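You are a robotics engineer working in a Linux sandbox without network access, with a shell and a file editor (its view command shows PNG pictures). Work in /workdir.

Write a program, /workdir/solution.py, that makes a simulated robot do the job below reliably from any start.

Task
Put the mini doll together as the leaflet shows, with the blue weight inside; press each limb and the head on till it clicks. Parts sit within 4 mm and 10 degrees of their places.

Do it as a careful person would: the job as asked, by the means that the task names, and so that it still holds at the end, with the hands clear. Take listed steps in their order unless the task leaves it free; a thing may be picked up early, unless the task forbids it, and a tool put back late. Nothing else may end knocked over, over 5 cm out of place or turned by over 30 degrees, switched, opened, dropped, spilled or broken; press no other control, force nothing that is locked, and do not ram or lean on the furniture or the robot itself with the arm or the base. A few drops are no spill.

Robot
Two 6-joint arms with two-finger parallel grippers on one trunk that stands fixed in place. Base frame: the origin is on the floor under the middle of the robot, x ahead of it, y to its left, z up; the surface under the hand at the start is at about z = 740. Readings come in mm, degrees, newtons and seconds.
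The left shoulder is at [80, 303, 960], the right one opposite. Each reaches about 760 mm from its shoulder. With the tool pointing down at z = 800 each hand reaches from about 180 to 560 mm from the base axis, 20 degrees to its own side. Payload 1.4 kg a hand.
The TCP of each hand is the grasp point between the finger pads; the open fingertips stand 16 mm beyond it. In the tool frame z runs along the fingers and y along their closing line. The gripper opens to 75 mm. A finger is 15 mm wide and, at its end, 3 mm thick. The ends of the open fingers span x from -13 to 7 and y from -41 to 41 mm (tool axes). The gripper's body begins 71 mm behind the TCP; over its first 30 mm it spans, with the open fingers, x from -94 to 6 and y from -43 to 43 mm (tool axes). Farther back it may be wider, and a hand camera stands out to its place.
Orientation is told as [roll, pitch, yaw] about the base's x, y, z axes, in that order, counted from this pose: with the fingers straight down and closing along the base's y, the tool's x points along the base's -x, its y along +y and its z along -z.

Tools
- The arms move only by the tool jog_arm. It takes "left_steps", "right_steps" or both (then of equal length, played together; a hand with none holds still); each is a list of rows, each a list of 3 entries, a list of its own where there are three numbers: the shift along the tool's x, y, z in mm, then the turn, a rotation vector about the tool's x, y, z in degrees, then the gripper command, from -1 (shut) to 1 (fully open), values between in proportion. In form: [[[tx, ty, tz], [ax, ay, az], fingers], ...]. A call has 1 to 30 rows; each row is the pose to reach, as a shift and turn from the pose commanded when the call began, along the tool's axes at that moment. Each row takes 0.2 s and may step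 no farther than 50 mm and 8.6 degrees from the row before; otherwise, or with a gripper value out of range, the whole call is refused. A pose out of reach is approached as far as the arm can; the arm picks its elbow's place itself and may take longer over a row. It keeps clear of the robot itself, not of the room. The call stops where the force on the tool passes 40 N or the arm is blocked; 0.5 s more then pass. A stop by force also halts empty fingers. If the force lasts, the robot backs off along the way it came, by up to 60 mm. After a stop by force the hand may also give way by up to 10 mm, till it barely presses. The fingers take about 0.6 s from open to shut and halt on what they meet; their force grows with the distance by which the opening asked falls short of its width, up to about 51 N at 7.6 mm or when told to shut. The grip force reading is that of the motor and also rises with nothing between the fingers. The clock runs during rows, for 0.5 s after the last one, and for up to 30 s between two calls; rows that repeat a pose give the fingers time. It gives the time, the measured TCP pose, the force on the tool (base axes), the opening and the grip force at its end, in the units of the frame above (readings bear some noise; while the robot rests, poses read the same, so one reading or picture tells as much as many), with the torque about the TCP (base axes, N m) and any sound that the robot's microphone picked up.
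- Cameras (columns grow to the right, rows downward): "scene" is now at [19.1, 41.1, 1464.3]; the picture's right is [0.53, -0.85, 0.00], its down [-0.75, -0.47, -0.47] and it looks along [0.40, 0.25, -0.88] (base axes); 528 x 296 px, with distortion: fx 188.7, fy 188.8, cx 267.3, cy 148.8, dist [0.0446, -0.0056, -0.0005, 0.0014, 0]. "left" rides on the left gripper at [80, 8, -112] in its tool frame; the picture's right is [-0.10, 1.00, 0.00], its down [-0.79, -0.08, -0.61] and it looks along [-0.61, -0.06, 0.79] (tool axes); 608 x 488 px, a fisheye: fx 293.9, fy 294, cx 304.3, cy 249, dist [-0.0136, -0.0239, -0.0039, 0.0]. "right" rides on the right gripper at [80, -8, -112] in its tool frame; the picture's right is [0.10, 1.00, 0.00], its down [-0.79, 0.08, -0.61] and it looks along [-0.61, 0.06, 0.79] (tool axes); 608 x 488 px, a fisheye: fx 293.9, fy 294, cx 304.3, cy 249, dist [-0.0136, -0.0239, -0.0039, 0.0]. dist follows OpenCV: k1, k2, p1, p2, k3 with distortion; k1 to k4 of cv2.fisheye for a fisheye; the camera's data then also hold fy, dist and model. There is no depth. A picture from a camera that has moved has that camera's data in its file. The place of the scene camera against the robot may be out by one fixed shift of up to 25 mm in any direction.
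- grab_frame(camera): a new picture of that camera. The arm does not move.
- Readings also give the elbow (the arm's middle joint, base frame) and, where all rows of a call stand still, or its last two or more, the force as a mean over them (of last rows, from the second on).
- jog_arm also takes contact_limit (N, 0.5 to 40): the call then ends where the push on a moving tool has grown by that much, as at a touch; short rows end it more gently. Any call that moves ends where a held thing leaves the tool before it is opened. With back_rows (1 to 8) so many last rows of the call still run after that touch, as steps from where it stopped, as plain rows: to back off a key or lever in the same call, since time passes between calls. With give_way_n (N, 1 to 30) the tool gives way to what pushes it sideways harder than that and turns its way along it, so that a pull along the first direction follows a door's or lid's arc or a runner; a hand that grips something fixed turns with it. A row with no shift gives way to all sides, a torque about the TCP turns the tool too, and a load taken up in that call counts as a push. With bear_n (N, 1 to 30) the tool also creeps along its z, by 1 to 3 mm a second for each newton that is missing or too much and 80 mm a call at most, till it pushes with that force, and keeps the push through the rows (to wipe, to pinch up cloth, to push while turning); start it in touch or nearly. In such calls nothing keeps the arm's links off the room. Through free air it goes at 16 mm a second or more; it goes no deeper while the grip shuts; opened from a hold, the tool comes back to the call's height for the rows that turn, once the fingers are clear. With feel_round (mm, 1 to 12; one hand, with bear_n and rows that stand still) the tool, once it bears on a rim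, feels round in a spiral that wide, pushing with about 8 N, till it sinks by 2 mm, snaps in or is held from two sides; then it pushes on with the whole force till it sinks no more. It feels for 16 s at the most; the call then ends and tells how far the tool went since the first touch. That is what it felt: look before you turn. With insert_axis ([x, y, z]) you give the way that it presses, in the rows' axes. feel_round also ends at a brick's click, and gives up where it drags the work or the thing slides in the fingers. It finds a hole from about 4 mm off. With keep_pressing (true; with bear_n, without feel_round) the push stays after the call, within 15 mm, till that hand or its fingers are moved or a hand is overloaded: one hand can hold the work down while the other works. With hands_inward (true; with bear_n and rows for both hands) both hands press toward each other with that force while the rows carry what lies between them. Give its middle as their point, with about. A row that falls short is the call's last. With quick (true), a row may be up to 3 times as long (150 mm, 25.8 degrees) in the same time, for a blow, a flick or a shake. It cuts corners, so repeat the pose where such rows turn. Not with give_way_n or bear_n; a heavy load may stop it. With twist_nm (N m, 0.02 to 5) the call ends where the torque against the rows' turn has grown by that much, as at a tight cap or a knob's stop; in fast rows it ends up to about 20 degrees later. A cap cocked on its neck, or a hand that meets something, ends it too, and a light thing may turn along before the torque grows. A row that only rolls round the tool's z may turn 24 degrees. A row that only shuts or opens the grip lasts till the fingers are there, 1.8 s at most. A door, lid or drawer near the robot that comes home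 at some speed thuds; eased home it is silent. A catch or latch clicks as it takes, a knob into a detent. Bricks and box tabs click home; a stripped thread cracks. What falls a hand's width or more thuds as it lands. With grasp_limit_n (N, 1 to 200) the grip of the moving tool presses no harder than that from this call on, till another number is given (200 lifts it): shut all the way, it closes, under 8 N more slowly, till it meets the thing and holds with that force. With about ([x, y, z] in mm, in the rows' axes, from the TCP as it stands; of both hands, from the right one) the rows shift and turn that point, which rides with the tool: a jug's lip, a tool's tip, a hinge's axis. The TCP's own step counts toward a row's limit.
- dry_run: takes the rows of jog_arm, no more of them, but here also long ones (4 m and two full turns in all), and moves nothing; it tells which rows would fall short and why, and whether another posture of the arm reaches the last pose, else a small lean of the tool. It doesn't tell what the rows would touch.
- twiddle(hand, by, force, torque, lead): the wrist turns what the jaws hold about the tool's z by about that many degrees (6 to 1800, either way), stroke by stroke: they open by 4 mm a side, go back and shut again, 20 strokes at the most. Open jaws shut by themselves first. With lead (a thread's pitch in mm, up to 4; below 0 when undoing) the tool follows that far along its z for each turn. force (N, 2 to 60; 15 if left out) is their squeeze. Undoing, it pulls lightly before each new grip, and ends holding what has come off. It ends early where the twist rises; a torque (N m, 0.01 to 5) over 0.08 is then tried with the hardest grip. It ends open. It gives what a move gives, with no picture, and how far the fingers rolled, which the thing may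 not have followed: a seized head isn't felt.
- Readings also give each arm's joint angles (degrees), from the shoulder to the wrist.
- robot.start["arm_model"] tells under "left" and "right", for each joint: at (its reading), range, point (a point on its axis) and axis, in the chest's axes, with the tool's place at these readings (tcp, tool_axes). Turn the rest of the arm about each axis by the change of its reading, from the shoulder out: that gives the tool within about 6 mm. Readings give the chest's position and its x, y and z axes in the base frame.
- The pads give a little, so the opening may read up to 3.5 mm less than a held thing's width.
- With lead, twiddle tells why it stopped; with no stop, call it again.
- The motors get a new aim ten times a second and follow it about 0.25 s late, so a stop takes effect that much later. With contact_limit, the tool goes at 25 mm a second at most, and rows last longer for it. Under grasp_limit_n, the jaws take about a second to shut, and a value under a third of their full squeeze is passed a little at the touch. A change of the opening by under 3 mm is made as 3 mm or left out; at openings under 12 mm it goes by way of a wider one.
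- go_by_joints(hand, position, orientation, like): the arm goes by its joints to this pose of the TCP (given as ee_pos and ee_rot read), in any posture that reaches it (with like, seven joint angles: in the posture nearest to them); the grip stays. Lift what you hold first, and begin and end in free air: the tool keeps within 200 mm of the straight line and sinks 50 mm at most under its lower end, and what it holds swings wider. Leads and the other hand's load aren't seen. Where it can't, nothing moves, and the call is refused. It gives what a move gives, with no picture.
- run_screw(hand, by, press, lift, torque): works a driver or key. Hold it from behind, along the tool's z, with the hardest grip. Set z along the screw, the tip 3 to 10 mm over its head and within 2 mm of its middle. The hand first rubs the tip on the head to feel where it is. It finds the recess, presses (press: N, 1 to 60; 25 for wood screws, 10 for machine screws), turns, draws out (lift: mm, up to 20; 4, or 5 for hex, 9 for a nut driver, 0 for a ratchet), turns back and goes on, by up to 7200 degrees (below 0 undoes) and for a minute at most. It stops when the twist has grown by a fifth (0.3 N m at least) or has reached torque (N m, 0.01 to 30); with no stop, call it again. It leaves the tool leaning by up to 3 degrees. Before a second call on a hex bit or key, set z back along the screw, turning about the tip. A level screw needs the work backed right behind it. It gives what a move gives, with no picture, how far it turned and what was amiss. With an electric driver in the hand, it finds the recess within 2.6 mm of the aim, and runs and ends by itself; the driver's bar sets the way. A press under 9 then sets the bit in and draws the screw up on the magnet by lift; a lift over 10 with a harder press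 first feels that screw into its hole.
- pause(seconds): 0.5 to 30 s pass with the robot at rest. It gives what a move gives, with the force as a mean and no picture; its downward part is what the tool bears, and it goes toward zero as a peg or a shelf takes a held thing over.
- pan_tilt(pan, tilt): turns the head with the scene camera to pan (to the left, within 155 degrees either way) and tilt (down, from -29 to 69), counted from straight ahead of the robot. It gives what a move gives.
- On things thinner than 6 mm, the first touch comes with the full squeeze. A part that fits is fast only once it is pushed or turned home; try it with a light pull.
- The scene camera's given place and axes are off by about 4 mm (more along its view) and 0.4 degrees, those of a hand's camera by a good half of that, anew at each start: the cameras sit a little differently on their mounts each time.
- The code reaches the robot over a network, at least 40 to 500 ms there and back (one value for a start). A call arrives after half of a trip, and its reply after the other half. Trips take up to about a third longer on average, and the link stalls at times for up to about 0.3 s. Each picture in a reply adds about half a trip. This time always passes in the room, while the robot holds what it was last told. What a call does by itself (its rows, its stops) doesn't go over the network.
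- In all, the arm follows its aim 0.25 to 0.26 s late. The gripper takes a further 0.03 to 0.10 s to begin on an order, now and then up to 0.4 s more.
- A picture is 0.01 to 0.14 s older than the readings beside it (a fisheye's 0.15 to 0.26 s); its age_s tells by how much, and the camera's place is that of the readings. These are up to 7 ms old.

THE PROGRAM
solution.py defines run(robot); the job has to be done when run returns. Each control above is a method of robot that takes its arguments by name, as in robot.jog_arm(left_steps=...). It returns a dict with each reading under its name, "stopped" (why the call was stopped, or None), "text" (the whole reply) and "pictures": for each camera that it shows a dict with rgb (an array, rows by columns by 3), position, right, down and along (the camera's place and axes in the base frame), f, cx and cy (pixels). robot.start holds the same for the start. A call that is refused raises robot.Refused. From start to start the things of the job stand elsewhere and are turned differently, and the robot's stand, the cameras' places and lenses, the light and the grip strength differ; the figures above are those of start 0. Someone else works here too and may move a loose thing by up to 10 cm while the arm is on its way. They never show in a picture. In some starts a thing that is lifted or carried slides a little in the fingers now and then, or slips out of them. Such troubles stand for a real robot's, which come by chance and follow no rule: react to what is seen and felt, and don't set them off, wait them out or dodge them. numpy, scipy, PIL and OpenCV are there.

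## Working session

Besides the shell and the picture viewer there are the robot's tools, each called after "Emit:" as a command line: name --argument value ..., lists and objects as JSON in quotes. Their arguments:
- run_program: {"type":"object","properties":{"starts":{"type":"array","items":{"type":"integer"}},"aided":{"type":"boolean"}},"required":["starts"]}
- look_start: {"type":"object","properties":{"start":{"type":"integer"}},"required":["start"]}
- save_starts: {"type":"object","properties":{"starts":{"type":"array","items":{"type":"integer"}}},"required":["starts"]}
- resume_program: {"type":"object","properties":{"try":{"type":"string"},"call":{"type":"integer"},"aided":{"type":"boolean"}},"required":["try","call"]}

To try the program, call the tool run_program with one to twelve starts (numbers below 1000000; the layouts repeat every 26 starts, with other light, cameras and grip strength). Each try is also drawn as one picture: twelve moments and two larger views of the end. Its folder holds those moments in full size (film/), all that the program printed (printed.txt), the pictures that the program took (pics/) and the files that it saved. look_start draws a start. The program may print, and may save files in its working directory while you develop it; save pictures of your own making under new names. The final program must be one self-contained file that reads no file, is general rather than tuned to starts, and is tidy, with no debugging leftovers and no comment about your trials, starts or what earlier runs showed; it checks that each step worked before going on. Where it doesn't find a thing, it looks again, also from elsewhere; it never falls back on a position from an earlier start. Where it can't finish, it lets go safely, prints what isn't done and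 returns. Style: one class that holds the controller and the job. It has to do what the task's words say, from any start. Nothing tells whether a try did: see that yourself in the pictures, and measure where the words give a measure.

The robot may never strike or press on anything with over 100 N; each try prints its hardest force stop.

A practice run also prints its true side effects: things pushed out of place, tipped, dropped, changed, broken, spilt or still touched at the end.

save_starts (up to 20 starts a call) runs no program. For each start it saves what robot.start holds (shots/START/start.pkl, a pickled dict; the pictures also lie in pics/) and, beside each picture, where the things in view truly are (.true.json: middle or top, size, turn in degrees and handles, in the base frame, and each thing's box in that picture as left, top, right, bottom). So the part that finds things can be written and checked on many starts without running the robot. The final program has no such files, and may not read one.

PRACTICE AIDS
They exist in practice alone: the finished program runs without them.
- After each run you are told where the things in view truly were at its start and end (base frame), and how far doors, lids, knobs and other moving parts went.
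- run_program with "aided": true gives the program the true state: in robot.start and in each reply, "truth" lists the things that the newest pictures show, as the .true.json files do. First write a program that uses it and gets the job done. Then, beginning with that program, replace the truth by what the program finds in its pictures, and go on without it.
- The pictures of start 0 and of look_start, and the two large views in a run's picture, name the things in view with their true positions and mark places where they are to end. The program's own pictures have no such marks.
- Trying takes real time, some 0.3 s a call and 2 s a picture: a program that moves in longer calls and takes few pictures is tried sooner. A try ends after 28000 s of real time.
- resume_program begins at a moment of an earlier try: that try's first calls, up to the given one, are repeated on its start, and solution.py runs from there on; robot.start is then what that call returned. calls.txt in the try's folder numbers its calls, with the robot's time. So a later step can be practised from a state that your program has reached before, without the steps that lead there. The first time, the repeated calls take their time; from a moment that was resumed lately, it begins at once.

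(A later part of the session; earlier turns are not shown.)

Emit:
run_program --starts '[13]' --aided true

```text
start 13: the program ran to its end; ended at 187 s after 134 calls; force stops 0; side effects: none; picture: runs/010_start13/film.png
truly, at the start (base frame, mm): mini doll torso middle [491.0, 185.0, 788.0], turned 13.0 degrees; body weight middle [683.0, -12.0, 781.0], turned 3.0 degrees; mini doll leg middle [511.0, 100.0, 758.0], turned -18.0 degrees; mini doll leg middle [472.0, -202.0, 758.0], turned 7.0 degrees; mini doll arm middle [627.0, 139.0, 750.0], turned 150.0 degrees; mini doll arm middle [666.0, -172.0, 750.0], turned -169.0 degrees; mini doll head middle [676.0, -291.0, 774.0], turned 17.0 degrees
truly, at the end (base frame, mm): mini doll torso middle [459.0, -16.0, 788.0], turned -78.0 degrees; body weight middle [683.0, -12.0, 781.0], turned 3.0 degrees; mini doll leg middle [514.0, 98.0, 758.0], turned -16.0 degrees; mini doll leg middle [398.0, -64.0, 758.0], turned 41.0 degrees; mini doll arm middle [627.0, 139.0, 750.0], turned 150.0 degrees; mini doll arm middle [666.0, -172.0, 750.0], turned -169.0 degrees; mini doll head middle [676.0, -291.0, 774.0], turned 17.0 degrees; magnetic soother middle [686.0, -74.0, 748.0], turned -96.0 degrees
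.00/93/0 !lefta:0.06/174/0 !sooth:0.00/62/0
#123 seen [ 3.91  1.85 -0.21  0.34 -0.06  0.16]
#124 STOPPED stopped in row 5 (left hand): the arm was blocked; the commanded pose is now the measured one
#124 jog_arm ['stops so far: 1', 'stopped in row 5 (left hand): the arm was blocked; the commanded pose is now the measured one']
#124 f 10 [ 5.91  0.33 -2.65  0.28 -0.66  0.42] [ 0.1  0.  -0.5] [0.7 0.7 0.3] dqL [-0.25  0.13 -0.09 -1.68  0.89  0.02] dqR [ 0.18 -0.24  0.4   0.93  0.13 -0.07]
#125 jog_arm ['stops so far: 1']
#126 look right False leg:0.56/145/4 leg:0.91/169/1 !lefta:0.37/158/2 !sooth:0.19/46/0
#127 look left False !torso:0.52/368/5 weigh:0.97/117/1 !leg:0.34/103/0 lefta:0.60/175/1 sooth:0.67/63/0
#127 unloaded [ 6.08 -0.66 -1.3  -0.15  0.16  0.91]
#128 jog_arm ['stops so far: 1']
#129 look right False !torso:0.14/225/0 leg:0.57/106/1 !leg:0.36/213/8 !lefta:0.34/162/2 !sooth:0.30/27/0
#129 released [ 2.92 -1.65  1.26 -0.34  0.94  0.89]
#130 jog_arm ['stops so far: 1']
#131 jog_arm ['stops so far: 1']
#132 jog_arm ['stops so far: 1']
#133 look right True !torso:0.05/477/0 !weigh:0.12/42/0 leg:0.62/169/4 !leg:0.43/210/3 !lefta:0.52/148/9 !sooth:0.18/50/0
#134 look left True !torso:0.13/465/4 weigh:0.96/203/14 !leg:0.20/390/5 !leg:0.43/224/1 lefta:0.67/149/1 sooth:0.65/57/0
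#134 end [ 3.52 -1.47  1.22 -0.47  0.8   0.88]
[{'name': 'mini doll torso', 'centre': [459.0, -16.0, 788.0], 'size': [58.0, 50.0, 96.0], 'yaw': -78.0, 'tilt': 0, 'foot_top_z': [740.0, 836.0]}, {'name': 'body weight', 'centre': [683.0, -12.0, 781.0], 'size': [21.0, 21.0, 82.0], 'yaw': 3.0, 'tilt': 0, 'foot_top_z': [740.0, 822.0]}, {'name': 'mini doll leg', 'centre': [514.0, 98.0, 758.0], 'size': [36.0, 27.0, 82.0], 'yaw': -16.0, 'tilt': 90, 'foot_top_z': [740.0, 776.0]}, {'name': 'mini doll leg', 'centre': [398.0, -64.0, 758.0], 'size': [36.0, 27.0, 82.0], 'yaw': 41.0, 'tilt': 90, 'foot_top_z': [740.0, 775.0]}, {'name': 'mini doll arm', 'centre': [627.0, 139.0, 750.0], 'size': [63.0, 22.0, 45.0], 'yaw': 150.0, 'tilt': 93, 'foot_top_z': [737.0, 763.0]}, {'name': 'mini doll arm', 'centre': [666.0, -172.0, 750.0], 'size': [63.0, 22.0, 45.0], 'yaw': -169.0, 'tilt': 94, 'foot_top_z': [737.0, 763.0]}, {'name': 'mini doll head', 'centre': [676.0, -291.0, 774.0], 'size': [61.0, 64.0, 68.0], 'yaw': 17.0, 'tilt': 0, 'foot_top_z': [740.0, 808.0]}, {'name': 'magnetic soother', 'centre': [686.0, -74.0, 748.0], 'size': [21.0, 21.0, 15.0], 'yaw': -96.0, 'tilt': 0, 'foot_top_z': [740.0, 755.0]}]
```

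```bash
cd /workdir; ls; wc -l src/*; cat build.sh; cat runs/010_start13/printed.txt | tail -80
```

```text
build.sh
dbg
dev
pics
runs
shots
solution.py
src
start0
tmp
  187 src/a_geometry.py
  173 src/b_models.py
  206 src/c_vision.py
  295 src/d_core.py
   66 src/e7.py
   78 src/x_dev.py
 1005 total
#!/bin/sh
cd /workdir/src; cat a_geometry.py b_models.py c_vision.py d_core.py $(ls [e-w]_*.py 2>/dev/null) "$@" > ../solution.py
[-0.38 -0.72  0.69 -0.38 -0.56 -0.51]
[ 0.06 -0.41  0.48 -0.21 -0.4   0.36]
#5 look left True torso:0.79/419/0 leg:0.92/132/1
#8 look left True torso:0.85/565/5 weigh:0.93/70/0 leg:0.97/182/0 right:0.88/166/0
[-0.88  0.36 -0.   -0.1  -0.    0.71]
#12 look right True leg:1.00/171/0
#15 look right True torso:0.69/197/5 head:0.85/139/0 !weigh:0.00/37/0 leg:0.94/146/1 leg:0.94/183/2 lefta:0.88/127/0 sooth:0.94/44/0
[-0.03  0.77 -0.58  0.72  2.11  1.79]
torso [489.76 184.3  740.15  -0.18  -0.18 -76.02]
[ 17.75  36.2   98.9   22.74 102.27  27.74]
#18 look left True torso:0.85/601/1 weigh:0.99/136/1 leg:0.96/179/2 right:0.87/174/0
#20 look left True torso:0.85/772/8 weigh:0.99/152/0 leg:0.87/222/2 right:0.79/94/0
#29 settle left False 8 [ 0.28 -1.27  1.2  -1.36  0.2  -0.32] bias [ 0.02 -0.14 -0.07 -0.25 -0.06 -0.09] band [0.2  0.71 0.41 0.25 0.41 0.31]
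#30 look left True torso:0.81/759/6 weigh:0.98/157/1 leg:0.82/227/0 right:0.95/32/0 sooth:0.78/50/0
#37 settle left True 7 [-0.2  -0.03  0.45 -0.23  0.05  0.25] bias [ 0.09 -0.14 -0.19  0.07  0.05  0.01] band [0.17 0.71 0.44 0.35 0.38 0.3 ]
#39 look left True torso:0.78/720/1 weigh:0.98/157/1 leg:0.83/226/14 !right:0.62/37/0 sooth:0.75/50/0
#39 gripped torso 47.0 [ 2.75  0.21  0.39 -0.51 -0.31  0.27]
[ 35.52  56.23  62.26  45.78  69.39 -53.35]
#43 look left True torso:0.68/718/0 weigh:0.89/142/0 lefta:0.72/171/0 sooth:0.72/65/0
#51 settle left False 8 [ 2.3  -0.66  1.79 -0.39 -0.46  0.1 ] bias [ 0.07 -0.41 -0.58 -0.21 -0.14  0.14] band [0.15 0.86 0.5  0.32 0.4  0.32]
#54 look left True torso:0.67/743/0 weigh:0.89/154/0 leg:0.83/31/0 lefta:0.70/170/0 sooth:0.74/66/0
#56 torso at [ 472.56  -22.71  740.05   -0.07    0.09 -179.84]
#58 look right True torso:0.71/477/3 head:0.80/146/0 weigh:0.97/140/0 leg:0.76/65/0 leg:0.95/251/2 lefta:0.76/127/0 sooth:0.80/53/0
#60 look right True torso:0.68/527/0 head:0.63/72/0 weigh:0.96/134/0 leg:0.69/48/0 leg:0.80/254/3 lefta:0.71/140/0 sooth:0.80/45/0
#65 settle right True 4 [-0.64 -0.28  0.28  0.1   0.29  0.06] bias [-0.04 -0.09 -0.2   0.05 -0.11  0.1 ] band [0.25 0.64 0.43 0.37 0.39 0.35]
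#66 look right False torso:0.64/544/3 !head:0.44/33/0 weigh:0.95/93/0 !leg:0.66/34/0 !leg:0.49/207/4 !lefta:0.55/56/0
#69 settle right True 3 [-0.08 -0.2   0.36  0.29  0.22  0.19] bias [-0.03 -0.09 -0.2   0.   -0.17 -0.04] band [0.23 0.64 0.43 0.34 0.44 0.36]
#71 look right False torso:0.65/541/7 !head:0.52/94/0 weigh:0.97/147/2 !leg:0.68/32/0 !leg:0.34/153/2 sooth:0.73/50/0
#71 gripped leg 25.2 [ 0.39  0.01  0.18 -0.25 -0.17  0.27]
#73 look right True torso:0.71/507/2 head:0.66/145/0 weigh:0.97/144/0 leg:0.75/59/0 leg:0.74/187/1 sooth:0.87/51/0
#73 in hand [ -25.51    1.14   34.23 -165.18    0.35   71.1 ]
[ 26.94  49.8   91.31   4.93  41.78 -48.75]
#77 look left False !torso:0.50/504/0 weigh:0.94/207/3 leg:0.75/298/0 leg:0.65/120/4 lefta:0.62/143/0 sooth:0.69/61/0
#86 settle left False 8 [-2.16  0.93 -2.33  0.41  0.33  0.  ] bias [ 0.11  0.43 -0.18 -0.39 -0.12 -0.06] band [0.14 0.92 0.52 0.33 0.49 0.3 ]
#87 look left False !torso:0.38/497/4 !leg:0.26/48/0 !lefta:0.48/167/2 sooth:0.63/64/0
#95 settle left False 8 [ 2.71 -2.    1.26 -0.36 -0.87  0.19] bias [ 0.11  0.43  0.17  0.3  -0.79 -0.09] band [0.14 0.92 0.61 0.5  0.61 0.3 ]
#97 look left False !torso:0.45/396/13 !leg:0.50/101/0 lefta:0.56/174/0 sooth:0.69/64/0
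#97 holder 48.8 [ 472.57  -24.39  740.16   -0.29   -0.09 -179.85]
#99 look right False leg:0.56/116/9 leg:0.93/114/0 !lefta:0.35/142/3
#100 look left False !torso:0.48/393/17 !leg:0.52/198/4 !lefta:0.51/175/0 sooth:0.70/64/0
#102 settle right True 1 [ 0.2  -0.16  0.32 -0.13 -0.16 -0.27] bias [ 0.04  0.03 -0.15 -0.5   0.26  0.09] band [0.24 0.59 0.49 0.6  0.4  0.34]
#103 look right False !leg:0.52/141/2 leg:0.87/133/0 !lefta:0.43/153/3 !sooth:0.30/45/0
#104 look left False !torso:0.46/377/12 !leg:0.30/108/1 lefta:0.57/176/0 sooth:0.68/64/0
#108 settle right True 4 [ 0.18 -0.11  0.   -0.09  0.13  0.23] bias [ 0.04  0.03 -0.15 -0.49  0.14  0.02] band [0.24 0.59 0.49 0.57 0.37 0.29]
#108 ready [11.12 -0.17 -0.   -0.03  0.15 -0.23]
#109 d 8 [10.37  0.96 -2.66 -0.02 -0.45 -0.24] [-2.6 -0.6  2. ]
#110 d 6 [ 9.22  0.64 -2.8   0.27 -0.76  0.17] [-2.6 -2.4  1.4]
#111 d 4 [ 7.56  0.88 -2.59  0.2  -0.76  0.04] [-3.4 -2.4  2. ]
#112 d 2 [ 6.05  0.93 -2.49  0.27 -0.76 -0.04] [-3.1 -1.   1.2]
#113 d 0 [ 5.22  0.67 -2.77  0.2  -0.86  0.03] [-3.  -2.2  1.9]
#114 look right False leg:0.60/145/3 leg:0.88/138/0 !lefta:0.37/154/3 !sooth:0.21/46/0
#115 look left False !torso:0.45/377/4 weigh:0.95/117/4 !leg:0.25/110/1 !lefta:0.52/173/1 sooth:0.62/63/0
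#115 seen [ 6.18 -0.31 -2.69  0.56 -0.52  0.29]
#116 f 2 [ 5.27  0.03 -2.27  0.42 -0.63  0.33] [-4.2 -2.3  1.4] [3.  0.2 3.1] dqL [-0.22  0.01  0.15 -0.5   0.45 -0.04] dqR [ 0.22 -0.28  0.71  0.24  0.09 -0.25]
#117 f 4 [ 4.58  0.9  -1.59  0.35 -0.52  0.1 ] [-6.  -2.8  0.7] [4.  1.1 7.8] dqL [-0.15  0.09  0.2  -0.16  0.46  0.26] dqR [ 0.11 -0.34  0.67  0.25  0.15 -0.13]
#118 look right False !leg:0.28/148/2 leg:0.90/150/0 !lefta:0.43/160/1 !sooth:0.23/46/0
#119 look left False !torso:0.47/364/7 !weigh:0.02/115/0 !leg:0.06/111/0 !lefta:0.08/171/0 !sooth:0.04/63/0
#119 seen [ 4.82  0.61 -1.23  0.36 -0.2   0.36]
#120 f 6 [ 4.24  1.42 -0.81  0.43 -0.2   0.19] [-7.5 -3.5 -0.7] [6.7 1.7 9.7] dqL [-0.1   0.1   0.39 -0.46  0.39  0.48] dqR [ 0.05 -0.37  0.53  0.43  0.27 -0.1 ]
#121 f 8 [ 3.71  1.8  -0.24  0.5  -0.1   0.11] [-9.8 -4.3  0.6] [6.2 2.6 9.5] dqL [-0.07  0.16  0.23 -0.12  0.25  0.43] dqR [ 0.03 -0.41  0.49  0.43  0.37 -0.13]
#122 look right False !leg:0.05/160/0 leg:0.88/137/0 !lefta:0.49/158/4 !sooth:0.17/46/0
#123 look left False !torso:0.49/367/7 !weigh:0.00/112/0 !leg:0.00/93/0 !lefta:0.06/174/0 !sooth:0.00/62/0
#123 seen [ 3.91  1.85 -0.21  0.34 -0.06  0.16]
#124 STOPPED stopped in row 5 (left hand): the arm was blocked; the commanded pose is now the measured one
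#124 jog_arm ['stops so far: 1', 'stopped in row 5 (left hand): the arm was blocked; the commanded pose is now the measured one']
#124 f 10 [ 5.91  0.33 -2.65  0.28 -0.66  0.42] [ 0.1  0.  -0.5] [0.7 0.7 0.3] dqL [-0.25  0.13 -0.09 -1.68  0.89  0.02] dqR [ 0.18 -0.24  0.4   0.93  0.13 -0.07]
#125 jog_arm ['stops so far: 1']
#126 look right False leg:0.56/145/4 leg:0.91/169/1 !lefta:0.37/158/2 !sooth:0.19/46/0
#127 look left False !torso:0.52/368/5 weigh:0.97/117/1 !leg:0.34/103/0 lefta:0.60/175/1 sooth:0.67/63/0
#127 unloaded [ 6.08 -0.66 -1.3  -0.15  0.16  0.91]
#128 jog_arm ['stops so far: 1']
#129 look right False !torso:0.14/225/0 leg:0.57/106/1 !leg:0.36/213/8 !lefta:0.34/162/2 !sooth:0.30/27/0
#129 released [ 2.92 -1.65  1.26 -0.34  0.94  0.89]
#130 jog_arm ['stops so far: 1']
#131 jog_arm ['stops so far: 1']
#132 jog_arm ['stops so far: 1']
#133 look right True !torso:0.05/477/0 !weigh:0.12/42/0 leg:0.62/169/4 !leg:0.43/210/3 !lefta:0.52/148/9 !sooth:0.18/50/0
#134 look left True !torso:0.13/465/4 weigh:0.96/203/14 !leg:0.20/390/5 !leg:0.43/224/1 lefta:0.67/149/1 sooth:0.65/57/0
#134 end [ 3.52 -1.47  1.22 -0.47  0.8   0.88]
[{'name': 'mini doll torso', 'centre': [459.0, -16.0, 788.0], 'size': [58.0, 50.0, 96.0], 'yaw': -78.0, 'tilt': 0, 'foot_top_z': [740.0, 836.0]}, {'name': 'body weight', 'centre': [683.0, -12.0, 781.0], 'size': [21.0, 21.0, 82.0], 'yaw': 3.0, 'tilt': 0, 'foot_top_z': [740.0, 822.0]}, {'name': 'mini doll leg', 'centre': [514.0, 98.0, 758.0], 'size': [36.0, 27.0, 82.0], 'yaw': -16.0, 'tilt': 90, 'foot_top_z': [740.0, 776.0]}, {'name': 'mini doll leg', 'centre': [398.0, -64.0, 758.0], 'size': [36.0, 27.0, 82.0], 'yaw': 41.0, 'tilt': 90, 'foot_top_z': [740.0, 775.0]}, {'name': 'mini doll arm', 'centre': [627.0, 139.0, 750.0], 'size': [63.0, 22.0,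 45.0], 'yaw': 150.0, 'tilt': 93, 'foot_top_z': [737.0, 763.0]}, {'name': 'mini doll arm', 'centre': [666.0, -172.0, 750.0], 'size': [63.0, 22.0, 45.0], 'yaw': -169.0, 'tilt': 94, 'foot_top_z': [737.0, 763.0]}, {'name': 'mini doll head', 'centre': [676.0, -291.0, 774.0], 'size': [61.0, 64.0, 68.0], 'yaw': 17.0, 'tilt': 0, 'foot_top_z': [740.0, 808.0]}, {'name': 'magnetic soother', 'centre': [686.0, -74.0, 748.0], 'size': [21.0, 21.0, 15.0], 'yaw': -96.0, 'tilt': 0, 'foot_top_z': [740.0, 755.0]}]
```

```bash
cd /workdir; cat src/a_geometry.py src/b_models.py
```

```text
"""Puts the mini doll together: weight, legs, arms, head and soother.

Millimetres, degrees and newtons throughout. A pose is a 4 x 4 matrix, a twist
is a shift followed by a rotation vector.
"""
from types import SimpleNamespace as Record

import cv2
import numpy as np
from scipy import ndimage
from scipy.interpolate import PchipInterpolator
from scipy.spatial import ConvexHull

RAD = np.pi / 180
TABLE = 740.0
UP = np.array([0.0, 0.0, 1.0])


# ------------------------------------------------------------------ geometry

def norm(v):
    return np.linalg.norm(v, axis=-1)


def unit(v):
    return np.asarray(v, float) / (norm(v)[..., None] + 1e-12)


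def wrap(angle):
    return (angle + 180) % 360 - 180


def azimuth(v):
    return np.arctan2(v[..., 1], v[..., 0]) / RAD


def turn(axis, angle):
    """Pose(s) of a rotation about the x (0), y (1) or z (2) axis."""
    angle = np.asarray(angle, float) * RAD
    i, j = (axis + 1) % 3, (axis + 2) % 3
    m = np.zeros(angle.shape + (4, 4))
    m[..., axis, axis] = m[..., 3, 3] = 1
    m[..., i, i] = m[..., j, j] = np.cos(angle)
    m[..., j, i] = np.sin(angle)
    m[..., i, j] = -np.sin(angle)
    return m


def shift(*p):
    """Pose(s) of a shift, given as one vector or as x, y, z."""
    p = np.asarray(p[0], float) if len(p) == 1 else np.stack(np.broadcast_arrays(*p), -1)
    m = np.zeros(p.shape[:-1] + (4, 4)) + np.eye(4)
    m[..., :3, 3] = p
    return m


def inverse(m):
    return np.linalg.inv(m)


def apply(m, p):
    return np.asarray(p, float) @ np.swapaxes(m[..., :3, :3], -1, -2) + (
        m[..., None, :3, 3] if np.ndim(p) > 1 else m[..., :3, 3])


def pose_of(twist):
    m = shift(twist[:3])
    m[:3, :3] = cv2.Rodrigues(np.asarray(twist[3:], float) * RAD)[0]
    return m


def twist_of(m):
    return np.r_[m[:3, 3], cv2.Rodrigues(m[:3, :3].copy())[0].ravel() / RAD]


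def about(centre, twist):
    """Pose that shifts a point and turns about it."""
    return shift(centre) @ pose_of(twist) @ shift(-np.asarray(centre))


def twist_about(centre, m):
    return twist_of(shift(-np.asarray(centre)) @ m @ shift(centre))


def adjoint(m):
    """Takes twists from the frame m to the frame in which m is given."""
    a = np.zeros((6, 6))
    a[:3, :3] = a[3:, 3:] = m[:3, :3]
    a[:3, 3:] = np.cross(m[:3, 3], m[:3, :3].T).T * RAD
    return a


def between(a, b, n):
    """n poses on the straight way from a to b, ending at b."""
    step = twist_of(inverse(a) @ b)
    return np.array([a @ pose_of(step * k / n) for k in range(1, n + 1)])


# ------------------------------------------------------------------ the arms

SIDE = {"left": 1, "right": -1}
OTHER = {"left": "right", "right": "left"}
DOWN = np.diag([-1.0, 1.0, -1.0, 1.0])
JOINT_LOW = np.array([-148, -88, 18, -88, 2, -118.0])
JOINT_HIGH = np.array([173, 118, 175, 88, 178, 118.0])
STIFFNESS = np.array([80, 80, 80, 10, 10, 10.0]) * RAD     # N m per degree
DEAD_BAND = np.array([0.3, 0.65, 0.45, 0.4, 0.4, 0.3])     # lag of a joint by friction
WRIST_TO_TCP = np.array([44, 0, 166.3])
OPEN = 75.0


def tool_pose(point, tilt, heading):
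    """Fingers down, tilted towards the heading, closing level across it."""
    return shift(point) @ turn(2, heading) @ turn(1, -np.asarray(tilt)) @ DOWN


def links(hand, q):
    """Frames of the six joints and of the tool."""
    s, q = SIDE[hand], np.moveaxis(np.asarray(q, float), -1, 0)
    frames = [shift(60, 300 * s, 960) @ turn(2, -s * q[0])]
    for step in (shift(20, 0, 0) @ turn(1, q[1]), shift(0, 0, 264) @ turn(1, q[2] - 90),
                 shift(245, 0, 60) @ turn(1, q[3] - 90),
                 shift(0, 0, -74) @ turn(0, s * (q[4] - 90)), turn(2, s * q[5]),
                 DOWN @ shift(WRIST_TO_TCP)):
        frames.append(frames[-1] @ step)
    return frames


def forward(hand, q):
    return links(hand, q)[-1]


def joint_twists(hand, q):
    """Twist about the base's origin of a degree of each joint, as columns."""
    s = SIDE[hand]
    frames = links(hand, q)
    axes = np.array([f[:3, i] * sign for f, i, sign in
                     zip(frames, (2, 1, 1, 1, 0, 2), (-s, 1, 1, 1, s, s))])
    points = np.array([f[:3, 3] for f in frames[:6]])
    return np.hstack([np.cross(points, axes) * RAD, axes]).T


def backward(hand, tool):
    """Joint angles for the tool pose(s); out of reach, the elbow comes out below its limit."""
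    s = SIDE[hand]
    wrist = apply(tool, -WRIST_TO_TCP) - [60, 300 * s, 960]
    swing = azimuth(wrist)
    r = turn(2, -swing) @ tool @ DOWN
    pitch = np.arctan2(r[..., 0, 2], r[..., 2, 2])
    x = np.hypot(wrist[..., 0], wrist[..., 1]) + 74 * np.sin(pitch) - 20
    z = wrist[..., 2] + 74 * np.cos(pitch)
    upper, lower = 264, np.hypot(245, 60)
    bend = np.arccos(np.clip((x * x + z * z - upper ** 2 - lower ** 2) / (2 * upper * lower), -1, 1))
    q2 = (np.arctan2(x, z) - np.arctan2(lower * np.sin(bend), upper + lower * np.cos(bend))) / RAD
    q3 = (bend + np.arctan2(60, 245)) / RAD
    return np.stack([-s * swing, q2, q3, wrap(pitch / RAD - q2 - q3 + 180),
                     90 - s * np.arcsin(np.clip(r[..., 1, 2], -1, 1)) / RAD,
                     s * np.arctan2(r[..., 1, 0], r[..., 1, 1]) / RAD], -1)


def joint_margin(q):
    return np.minimum(q - JOINT_LOW, JOINT_HIGH - q).min(-1)


def hand_balls(opening):
    """Balls (x, y, z, radius) in the tool frame that cover the hand; the fingers come first."""
    finger = [(4, 1.5, 12.5, 3.6), (3, 2, 7, 4.2), (-2, 2, 7, 4.2), (2.5, 2.5, 0, 4.8), (-6, 2.5, 0, 5.5),
              (2, 3, -9, 5.5), (-6, 3, -9, 6), (-14, 3, -9, 6), (1, 4.5, -20, 7), (-11, 4.5, -20, 7.5),
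              (-22, 4, -20, 7), (-1, 7, -33, 9), (-17, 7, -33, 10), (-33, 6, -33, 9), (-3, 11, -50, 12),
              (-24, 11, -50, 13), (-46, 9, -48, 11), (-66, 9, -56, 10), (-86, 9, -62, 10),
              (-4, 11, -65, 11), (-26, 11, -65, 12), (-48, 11, -65, 12)]
    balls = [(x, s * (y + opening / 2), z, r) for s in (1, -1) for x, y, z, r in finger]
    balls += [(x, y, -80, 16) for x in (-8, -32, -56, -80) for y in (-32, -11, 11, 32)]
    balls += [(-44, 0, z, 33) for z in (-105, -135, -165)] + [(-85, 0, -103, 24)]
    balls += [(83, 0, -116, 22), (58, 0, -122, 11), (38, 0, -124, 11), (16, 0, -126, 12), (-4, 0, -128, 12)]
    return np.array(balls, float)


def hand_hulls(opening):
    """Planes of the convex pieces of the hand that can hide things, in the tool frame."""
    pieces = [[(x, y, z) for x in (-94, 8) for y in (-50, 50) for z in (-57, -95)],
              [(x, y, z) for x in (-80, -12) for y in (-32, 32) for z in (-95, -230)],
              [(x, y, z) for x in (-20, 72) for y in (-10, 10) for z in (-115, -135)]]
    edge = [(8.5, 17.5, 4), (-2, 17.5, 4), (8.5, -10, 9), (8.5, -57, 25), (-68, -57, 22)]
    for s in (1, -1):
        pieces.append([(x, s * (opening / 2 + y), z) for x, z, thick in edge for y in (-1, thick)])
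    return [ConvexHull(p).equations for p in pieces]


# ------------------------------------------------------- shapes of the parts
# The torso, head, weight and soother stand on their origin, with x to the doll's
# front. A limb has its origin in the mouth of its socket, x away from the torso.

SKIN, WHITE, HAIR, BLUE, TEAL, HOLE = range(1, 7)
VOXEL = 0.7


def smooth(rows, n):
    k = np.arange(len(rows))
    return PchipInterpolator(k, np.asarray(rows, float))(np.linspace(0, k[-1], n * k[-1] + 1))


def loft(centres, u, v, n):
    """Closed grid of points through rings with these centres and half axes."""
    a = np.arange(n)[:, None] * 2 * np.pi / n
    grid = centres[:, None] + (1 + (np.pi / n) ** 2 / 3) * (np.cos(a) * u[:, None] + np.sin(a) * v[:, None])
    ends = [centres[i] + (grid[i] - centres[i]) * 0.01 for i in (0, -1)]
    return np.concatenate([ends[0][None], grid, ends[1][None]])


def lathe(rows, n):
    """Rings about z from rows of z, half x[, half y[, centre x]]."""
    rows = np.asarray(rows, float).T
    zero = 0 * rows[0]
    return loft(np.c_[rows[3] if len(rows) > 3 else zero, zero, rows[0]],
                np.c_[rows[1], zero, zero], np.c_[zero, rows[min(2, len(rows) - 1)], zero], n)


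def egg(centre, radii, n=20):
    a = np.linspace(0.12, np.pi - 0.12, n // 2 + 1)
    return lathe(np.c_[-np.cos(a), np.sin(a)], n) * radii + centre


def stud(seat, radius):
    """A flat boss with its white peg."""
    rows = [(-10, radius), (-5, radius), (-2.5, radius), (-0.6, radius), (0, radius - 0.6),
            (0, 4.62), (2.4, 4.6), (4.8, 4.6), (7.1, 3.3)]
    return apply(seat @ turn(1, 90), lathe(rows, 28)), [SKIN] * 6 + [WHITE] * 4


HIP = {s: shift(24.55, 15.8 * s, 14.8) @ turn(2, 22.25 * s) for s in (1, -1)}
SHOULDER = {s: shift(2.94, 28.15 * s, 67.9) @ turn(2, 76.64 * s) for s in (1, -1)}


def torso_shape():
    nappy = smooth([(2, 22.83, 25.82), (9.9, 24.13, 27.95), (17.9, 24.79, 28.53),
                    (26.8, 25.75, 29.13), (35.68, 24.98, 28.96)], 3)
    chest = smooth([(35.98, 24.73, 28.31), (44.7, 24.11, 28.04), (55.6, 23.45, 27.19),
                    (66.5, 22.52, 26.55), (74.5, 21.98, 24.87), (80.4, 21.29, 22.99),
                    (85.4, 18.1, 18.48), (88.4, 16.29, 16.03)], 3)
    neck = [(91.4, 13.73, 13.73), (94.3, 13.73, 13.73), (95.3, 12.22, 12.22), (95.3, 11.13, 11.13)]
    body = lathe(np.vstack([(0, 19.33, 22.42), nappy, chest, neck]), 72)
    colours = [SKIN] + [WHITE] * (len(nappy) + 1) + [SKIN] * (len(chest) + 3) + [HOLE]
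    return ([(body, colours)] + [stud(seat, 12.24) for seat in HIP.values()]
            + [stud(seat, 10.26) for seat in SHOULDER.values()])


def leg_shape():
    rows = smooth([(0, 13.6, 13.63, 0), (6.9, 13.83, 13.85, 0), (14.7, 13.86, 13.92, -0.09),
                   (23.6, 13.69, 13.6, -0.12), (32.4, 12.25, 12.33, -0.85), (41.3, 11.32, 11.08, -1.95),
                   (49.2, 10.56, 10.59, -3), (57, 9.33, 9.26, -3.88), (64.9, 8.02, 7.97, -4.9),
                   (72.7, 7.09, 7.06, -5.77)], 4)
    shank = apply(turn(1, 90) @ turn(2, 180), lathe(np.vstack([(0, 4.8, 4.8, 0), rows]), 40))
    return [(shank, [HOLE] + [SKIN] * (len(rows) + 1)),
            (egg((74.24, 0, 3.31), (6.27, 8.66, 16.88), 32), SKIN),
            (egg((75.12, 0, 15.84), (2.98, 8.43, 4.53), 16), SKIN)]


def arm_shape(side):
    rows = smooth([(0, 0, 0, 10.65, 10.68, 0), (7.25, 0, 0, 10.73, 10.82, 0),
                   (14.49, -0.09, 0.04, 10.97, 10.87, 2), (21.74, 0.67, 0.07, 10.52, 10.46, 12),
                   (29.2, 3.01, 0.11, 10.12, 9.94, 40), (29.61, 6.16, 0.24, 9.83, 9.68, 68),
                   (32.79, 18.63, 0.59, 8.42, 8.25, 78), (35.37, 27.95, 0.86, 7.46, 7.16, 80),
                   (36.46, 36.23, 1.29, 6.94, 6.67, 80), (36.36, 41.49, 1.44, 7.05, 8.04, 80)], 4)
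    rows = np.vstack([(0, 0, 0, 4.8, 4.8, 0), rows])
    bend, zero = rows[:, 5] * RAD, 0 * rows[:, 0]
    limb = loft(rows[:, :3], np.c_[-np.sin(bend), np.cos(bend), zero] * rows[:, 3:4],
                np.c_[zero, zero, rows[:, 4]], 36)
    pieces = [(limb, [HOLE] + [SKIN] * len(rows)),
              (egg((36.41, 41.98, 1.39), (7.03, 8.98, 7.89)), SKIN),
              (egg((36.15, 48.15, 1.68), (5.22, 2.28, 9.05)), SKIN),
              (egg((31.09, 44.75, 2.11), (3.77, 2.57, 5.21)), SKIN)]
    return [(grid * [1, -side, 1], colour) for grid, colour in pieces]


def head_shape():
    ball = egg((0, 0, 0), (1, 1, 1), 72)
    x, y, z = np.moveaxis(ball, 2, 0)
    bulge = -0.16 * x * z - 0.55 * z * (1 - z * z) - 0.08 * x * y * y + 0.6 * z * y * y
    skull = ball * ((29.93, 27.18, 30.61) + bulge[..., None]) + (1.12, 0, 36.43)
    pieces = [(lathe(np.c_[[0, 4, 8, 12, 17], np.linspace(17.72, 18.6, 5)], 48), SKIN), (skull, HAIR),
              (egg((9.14, 0, 22.37), (20.44, 22.37, 20.6), 48), SKIN),
              (egg((17.79, 0, 10.72), (6.76, 8.56, 8.96), 24), SKIN),
              (egg((28.52, 0, 27.36), (5.27, 4.53, 3.39), 16), SKIN),
              (egg((32.08, 0, 17.85), (2.96, 4.81, 2.63), 16), SKIN)]
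    for s in (1, -1):
        pieces += [(egg((16.36, 10.66 * s, 21.24), (11.3, 10.26, 11.69), 24), SKIN),
                   (egg((0, 27 * s, 29.83), (4.78, 3.17, 7.06), 24), SKIN)]
    return pieces


def weight_shape():
    return [(lathe([(0, 9.4)] + [(z, 10.35) for z in np.linspace(1, 79.9, 21)] + [(80.9, 9.4)], 36), BLUE)]


def soother_shape():
    return [(lathe([(0, 10), (1.8, 10.16), (3.4, 6.8), (4.8, 4.55), (9.7, 4.3), (14.5, 4.1)], 32), TEAL)]


def mesh_edges(grid, colours):
    """Per edge: middle, the normals and colours of its two faces, length, way across it."""
    beside = np.roll(grid, -1, 1)
    normal = unit(np.cross(beside[1:] - grid[:-1], grid[1:] - beside[:-1]))
    centre = (grid[1:] + grid[:-1] + beside[1:] + beside[:-1]) / 4
    normal *= np.sign(((centre - centre.mean((0, 1))) * normal).sum())
    along = [(grid[1:] + grid[:-1]) / 2, np.roll(normal, 1, 1), normal, colours, colours,
             norm(grid[1:] - grid[:-1]), centre - np.roll(centre, 1, 1)]
    around = [(grid + beside)[1:-1] / 2, normal[:-1], normal[1:], colours[:-1], colours[1:],
              norm(beside - grid)[1:-1], centre[1:] - centre[:-1]]
    return [np.concatenate([x.reshape(-1, *x.shape[2:]) for x in pair]) for pair in zip(along, around)]


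def fill_voxels(model, grid, colours):
    points, labels = [], []
    closed = np.concatenate([grid, grid[:, :1]], 1)
    for a, b, colour in zip(closed, closed[1:], colours[:, 0]):
        band = np.linspace(a, b, int(norm(b - a).max() / VOXEL * 2) + 2)
        steps = int(norm(np.diff(band, axis=1)).max() / VOXEL * 2) + 2
        points.append(np.linspace(band[:, :-1], band[:, 1:], steps).reshape(-1, 3))
        labels.append(np.full(len(points[-1]), colour))
    index = ((np.concatenate(points) - model.corner) / VOXEL).astype(int)
    low, high = index.min(0) - 1, index.max(0) + 2
    piece = np.zeros(high - low, np.uint8)
    piece[tuple((index - low).T)] = np.concatenate(labels)
    piece[ndimage.binary_fill_holes(piece > 0) & (piece == 0)] = np.bincount(colours.ravel()).argmax()
    room = model.voxels[tuple(map(slice, low, high))]
    room[room == 0] = piece[room == 0]


def build_model(pieces, balls):
    """Edges for the outline, voxels for what a part hides, balls for keeping clear of it."""
    pieces = [(grid, np.broadcast_to(np.reshape(colour, (-1, 1)), (len(grid) - 1, grid.shape[1])))
              for grid, colour in pieces]
    columns = [np.concatenate(c) for c in zip(*[mesh_edges(*piece) for piece in pieces])]
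    model = Record(**dict(zip(("point", "normal1", "normal2", "colour1", "colour2", "length", "across"), columns)))
    low, high = model.point.min(0), model.point.max(0)
    model.middle, model.corner = (low + high) / 2, low - 3
    model.radius = norm(model.point - model.middle).max() + 1
    model.voxels = np.zeros(np.ceil((high - low + 6) / VOXEL).astype(int), np.uint8)
    for piece in pieces:
        fill_voxels(model, *piece)
    model.balls = np.array(balls, float)
    return model


def build_models():
    pegs = [(*apply(seat, (2, 0, 0)), 6) for seat in (*HIP.values(), *SHOULDER.values())]
    models = {
        "torso": build_model(torso_shape(), [(0, y, z, r) for y in (-4, 4) for z, r in
                                             ((14, 25), (30, 26), (50, 24), (68, 22))] + [(0, 0, 85, 16)] + pegs),
        "leg": build_model(leg_shape(), [(6, 0, 0, 14), (21, 0, 0, 14), (36, 0, -1, 12), (49, 0, -3, 11),
                                         (61, 0, -4, 9), (73, 0, -4, 9), (74, 0, 11, 9)]),
        "head": build_model(head_shape(), [(1, 0, 36, 31), (0, 0, 8, 19), (16, 0, 20, 19)]),
        "weight": build_model(weight_shape(), [(0, 0, z, 11.5) for z in np.linspace(7, 74, 6)]),
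        "soother": build_model(soother_shape(), [(0, 0, 2, 10), (0, 0, 10, 5)])}
    for name, s in SIDE.items():
        models[name + " arm"] = build_model(arm_shape(s), [
            (5, 0, 0, 11), (16, 0, 0, 11), (28, -3 * s, 0, 10.5), (32, -16 * s, 0, 9),
            (35, -29 * s, 1, 8), (36, -42 * s, 1, 9)])
    return models
```

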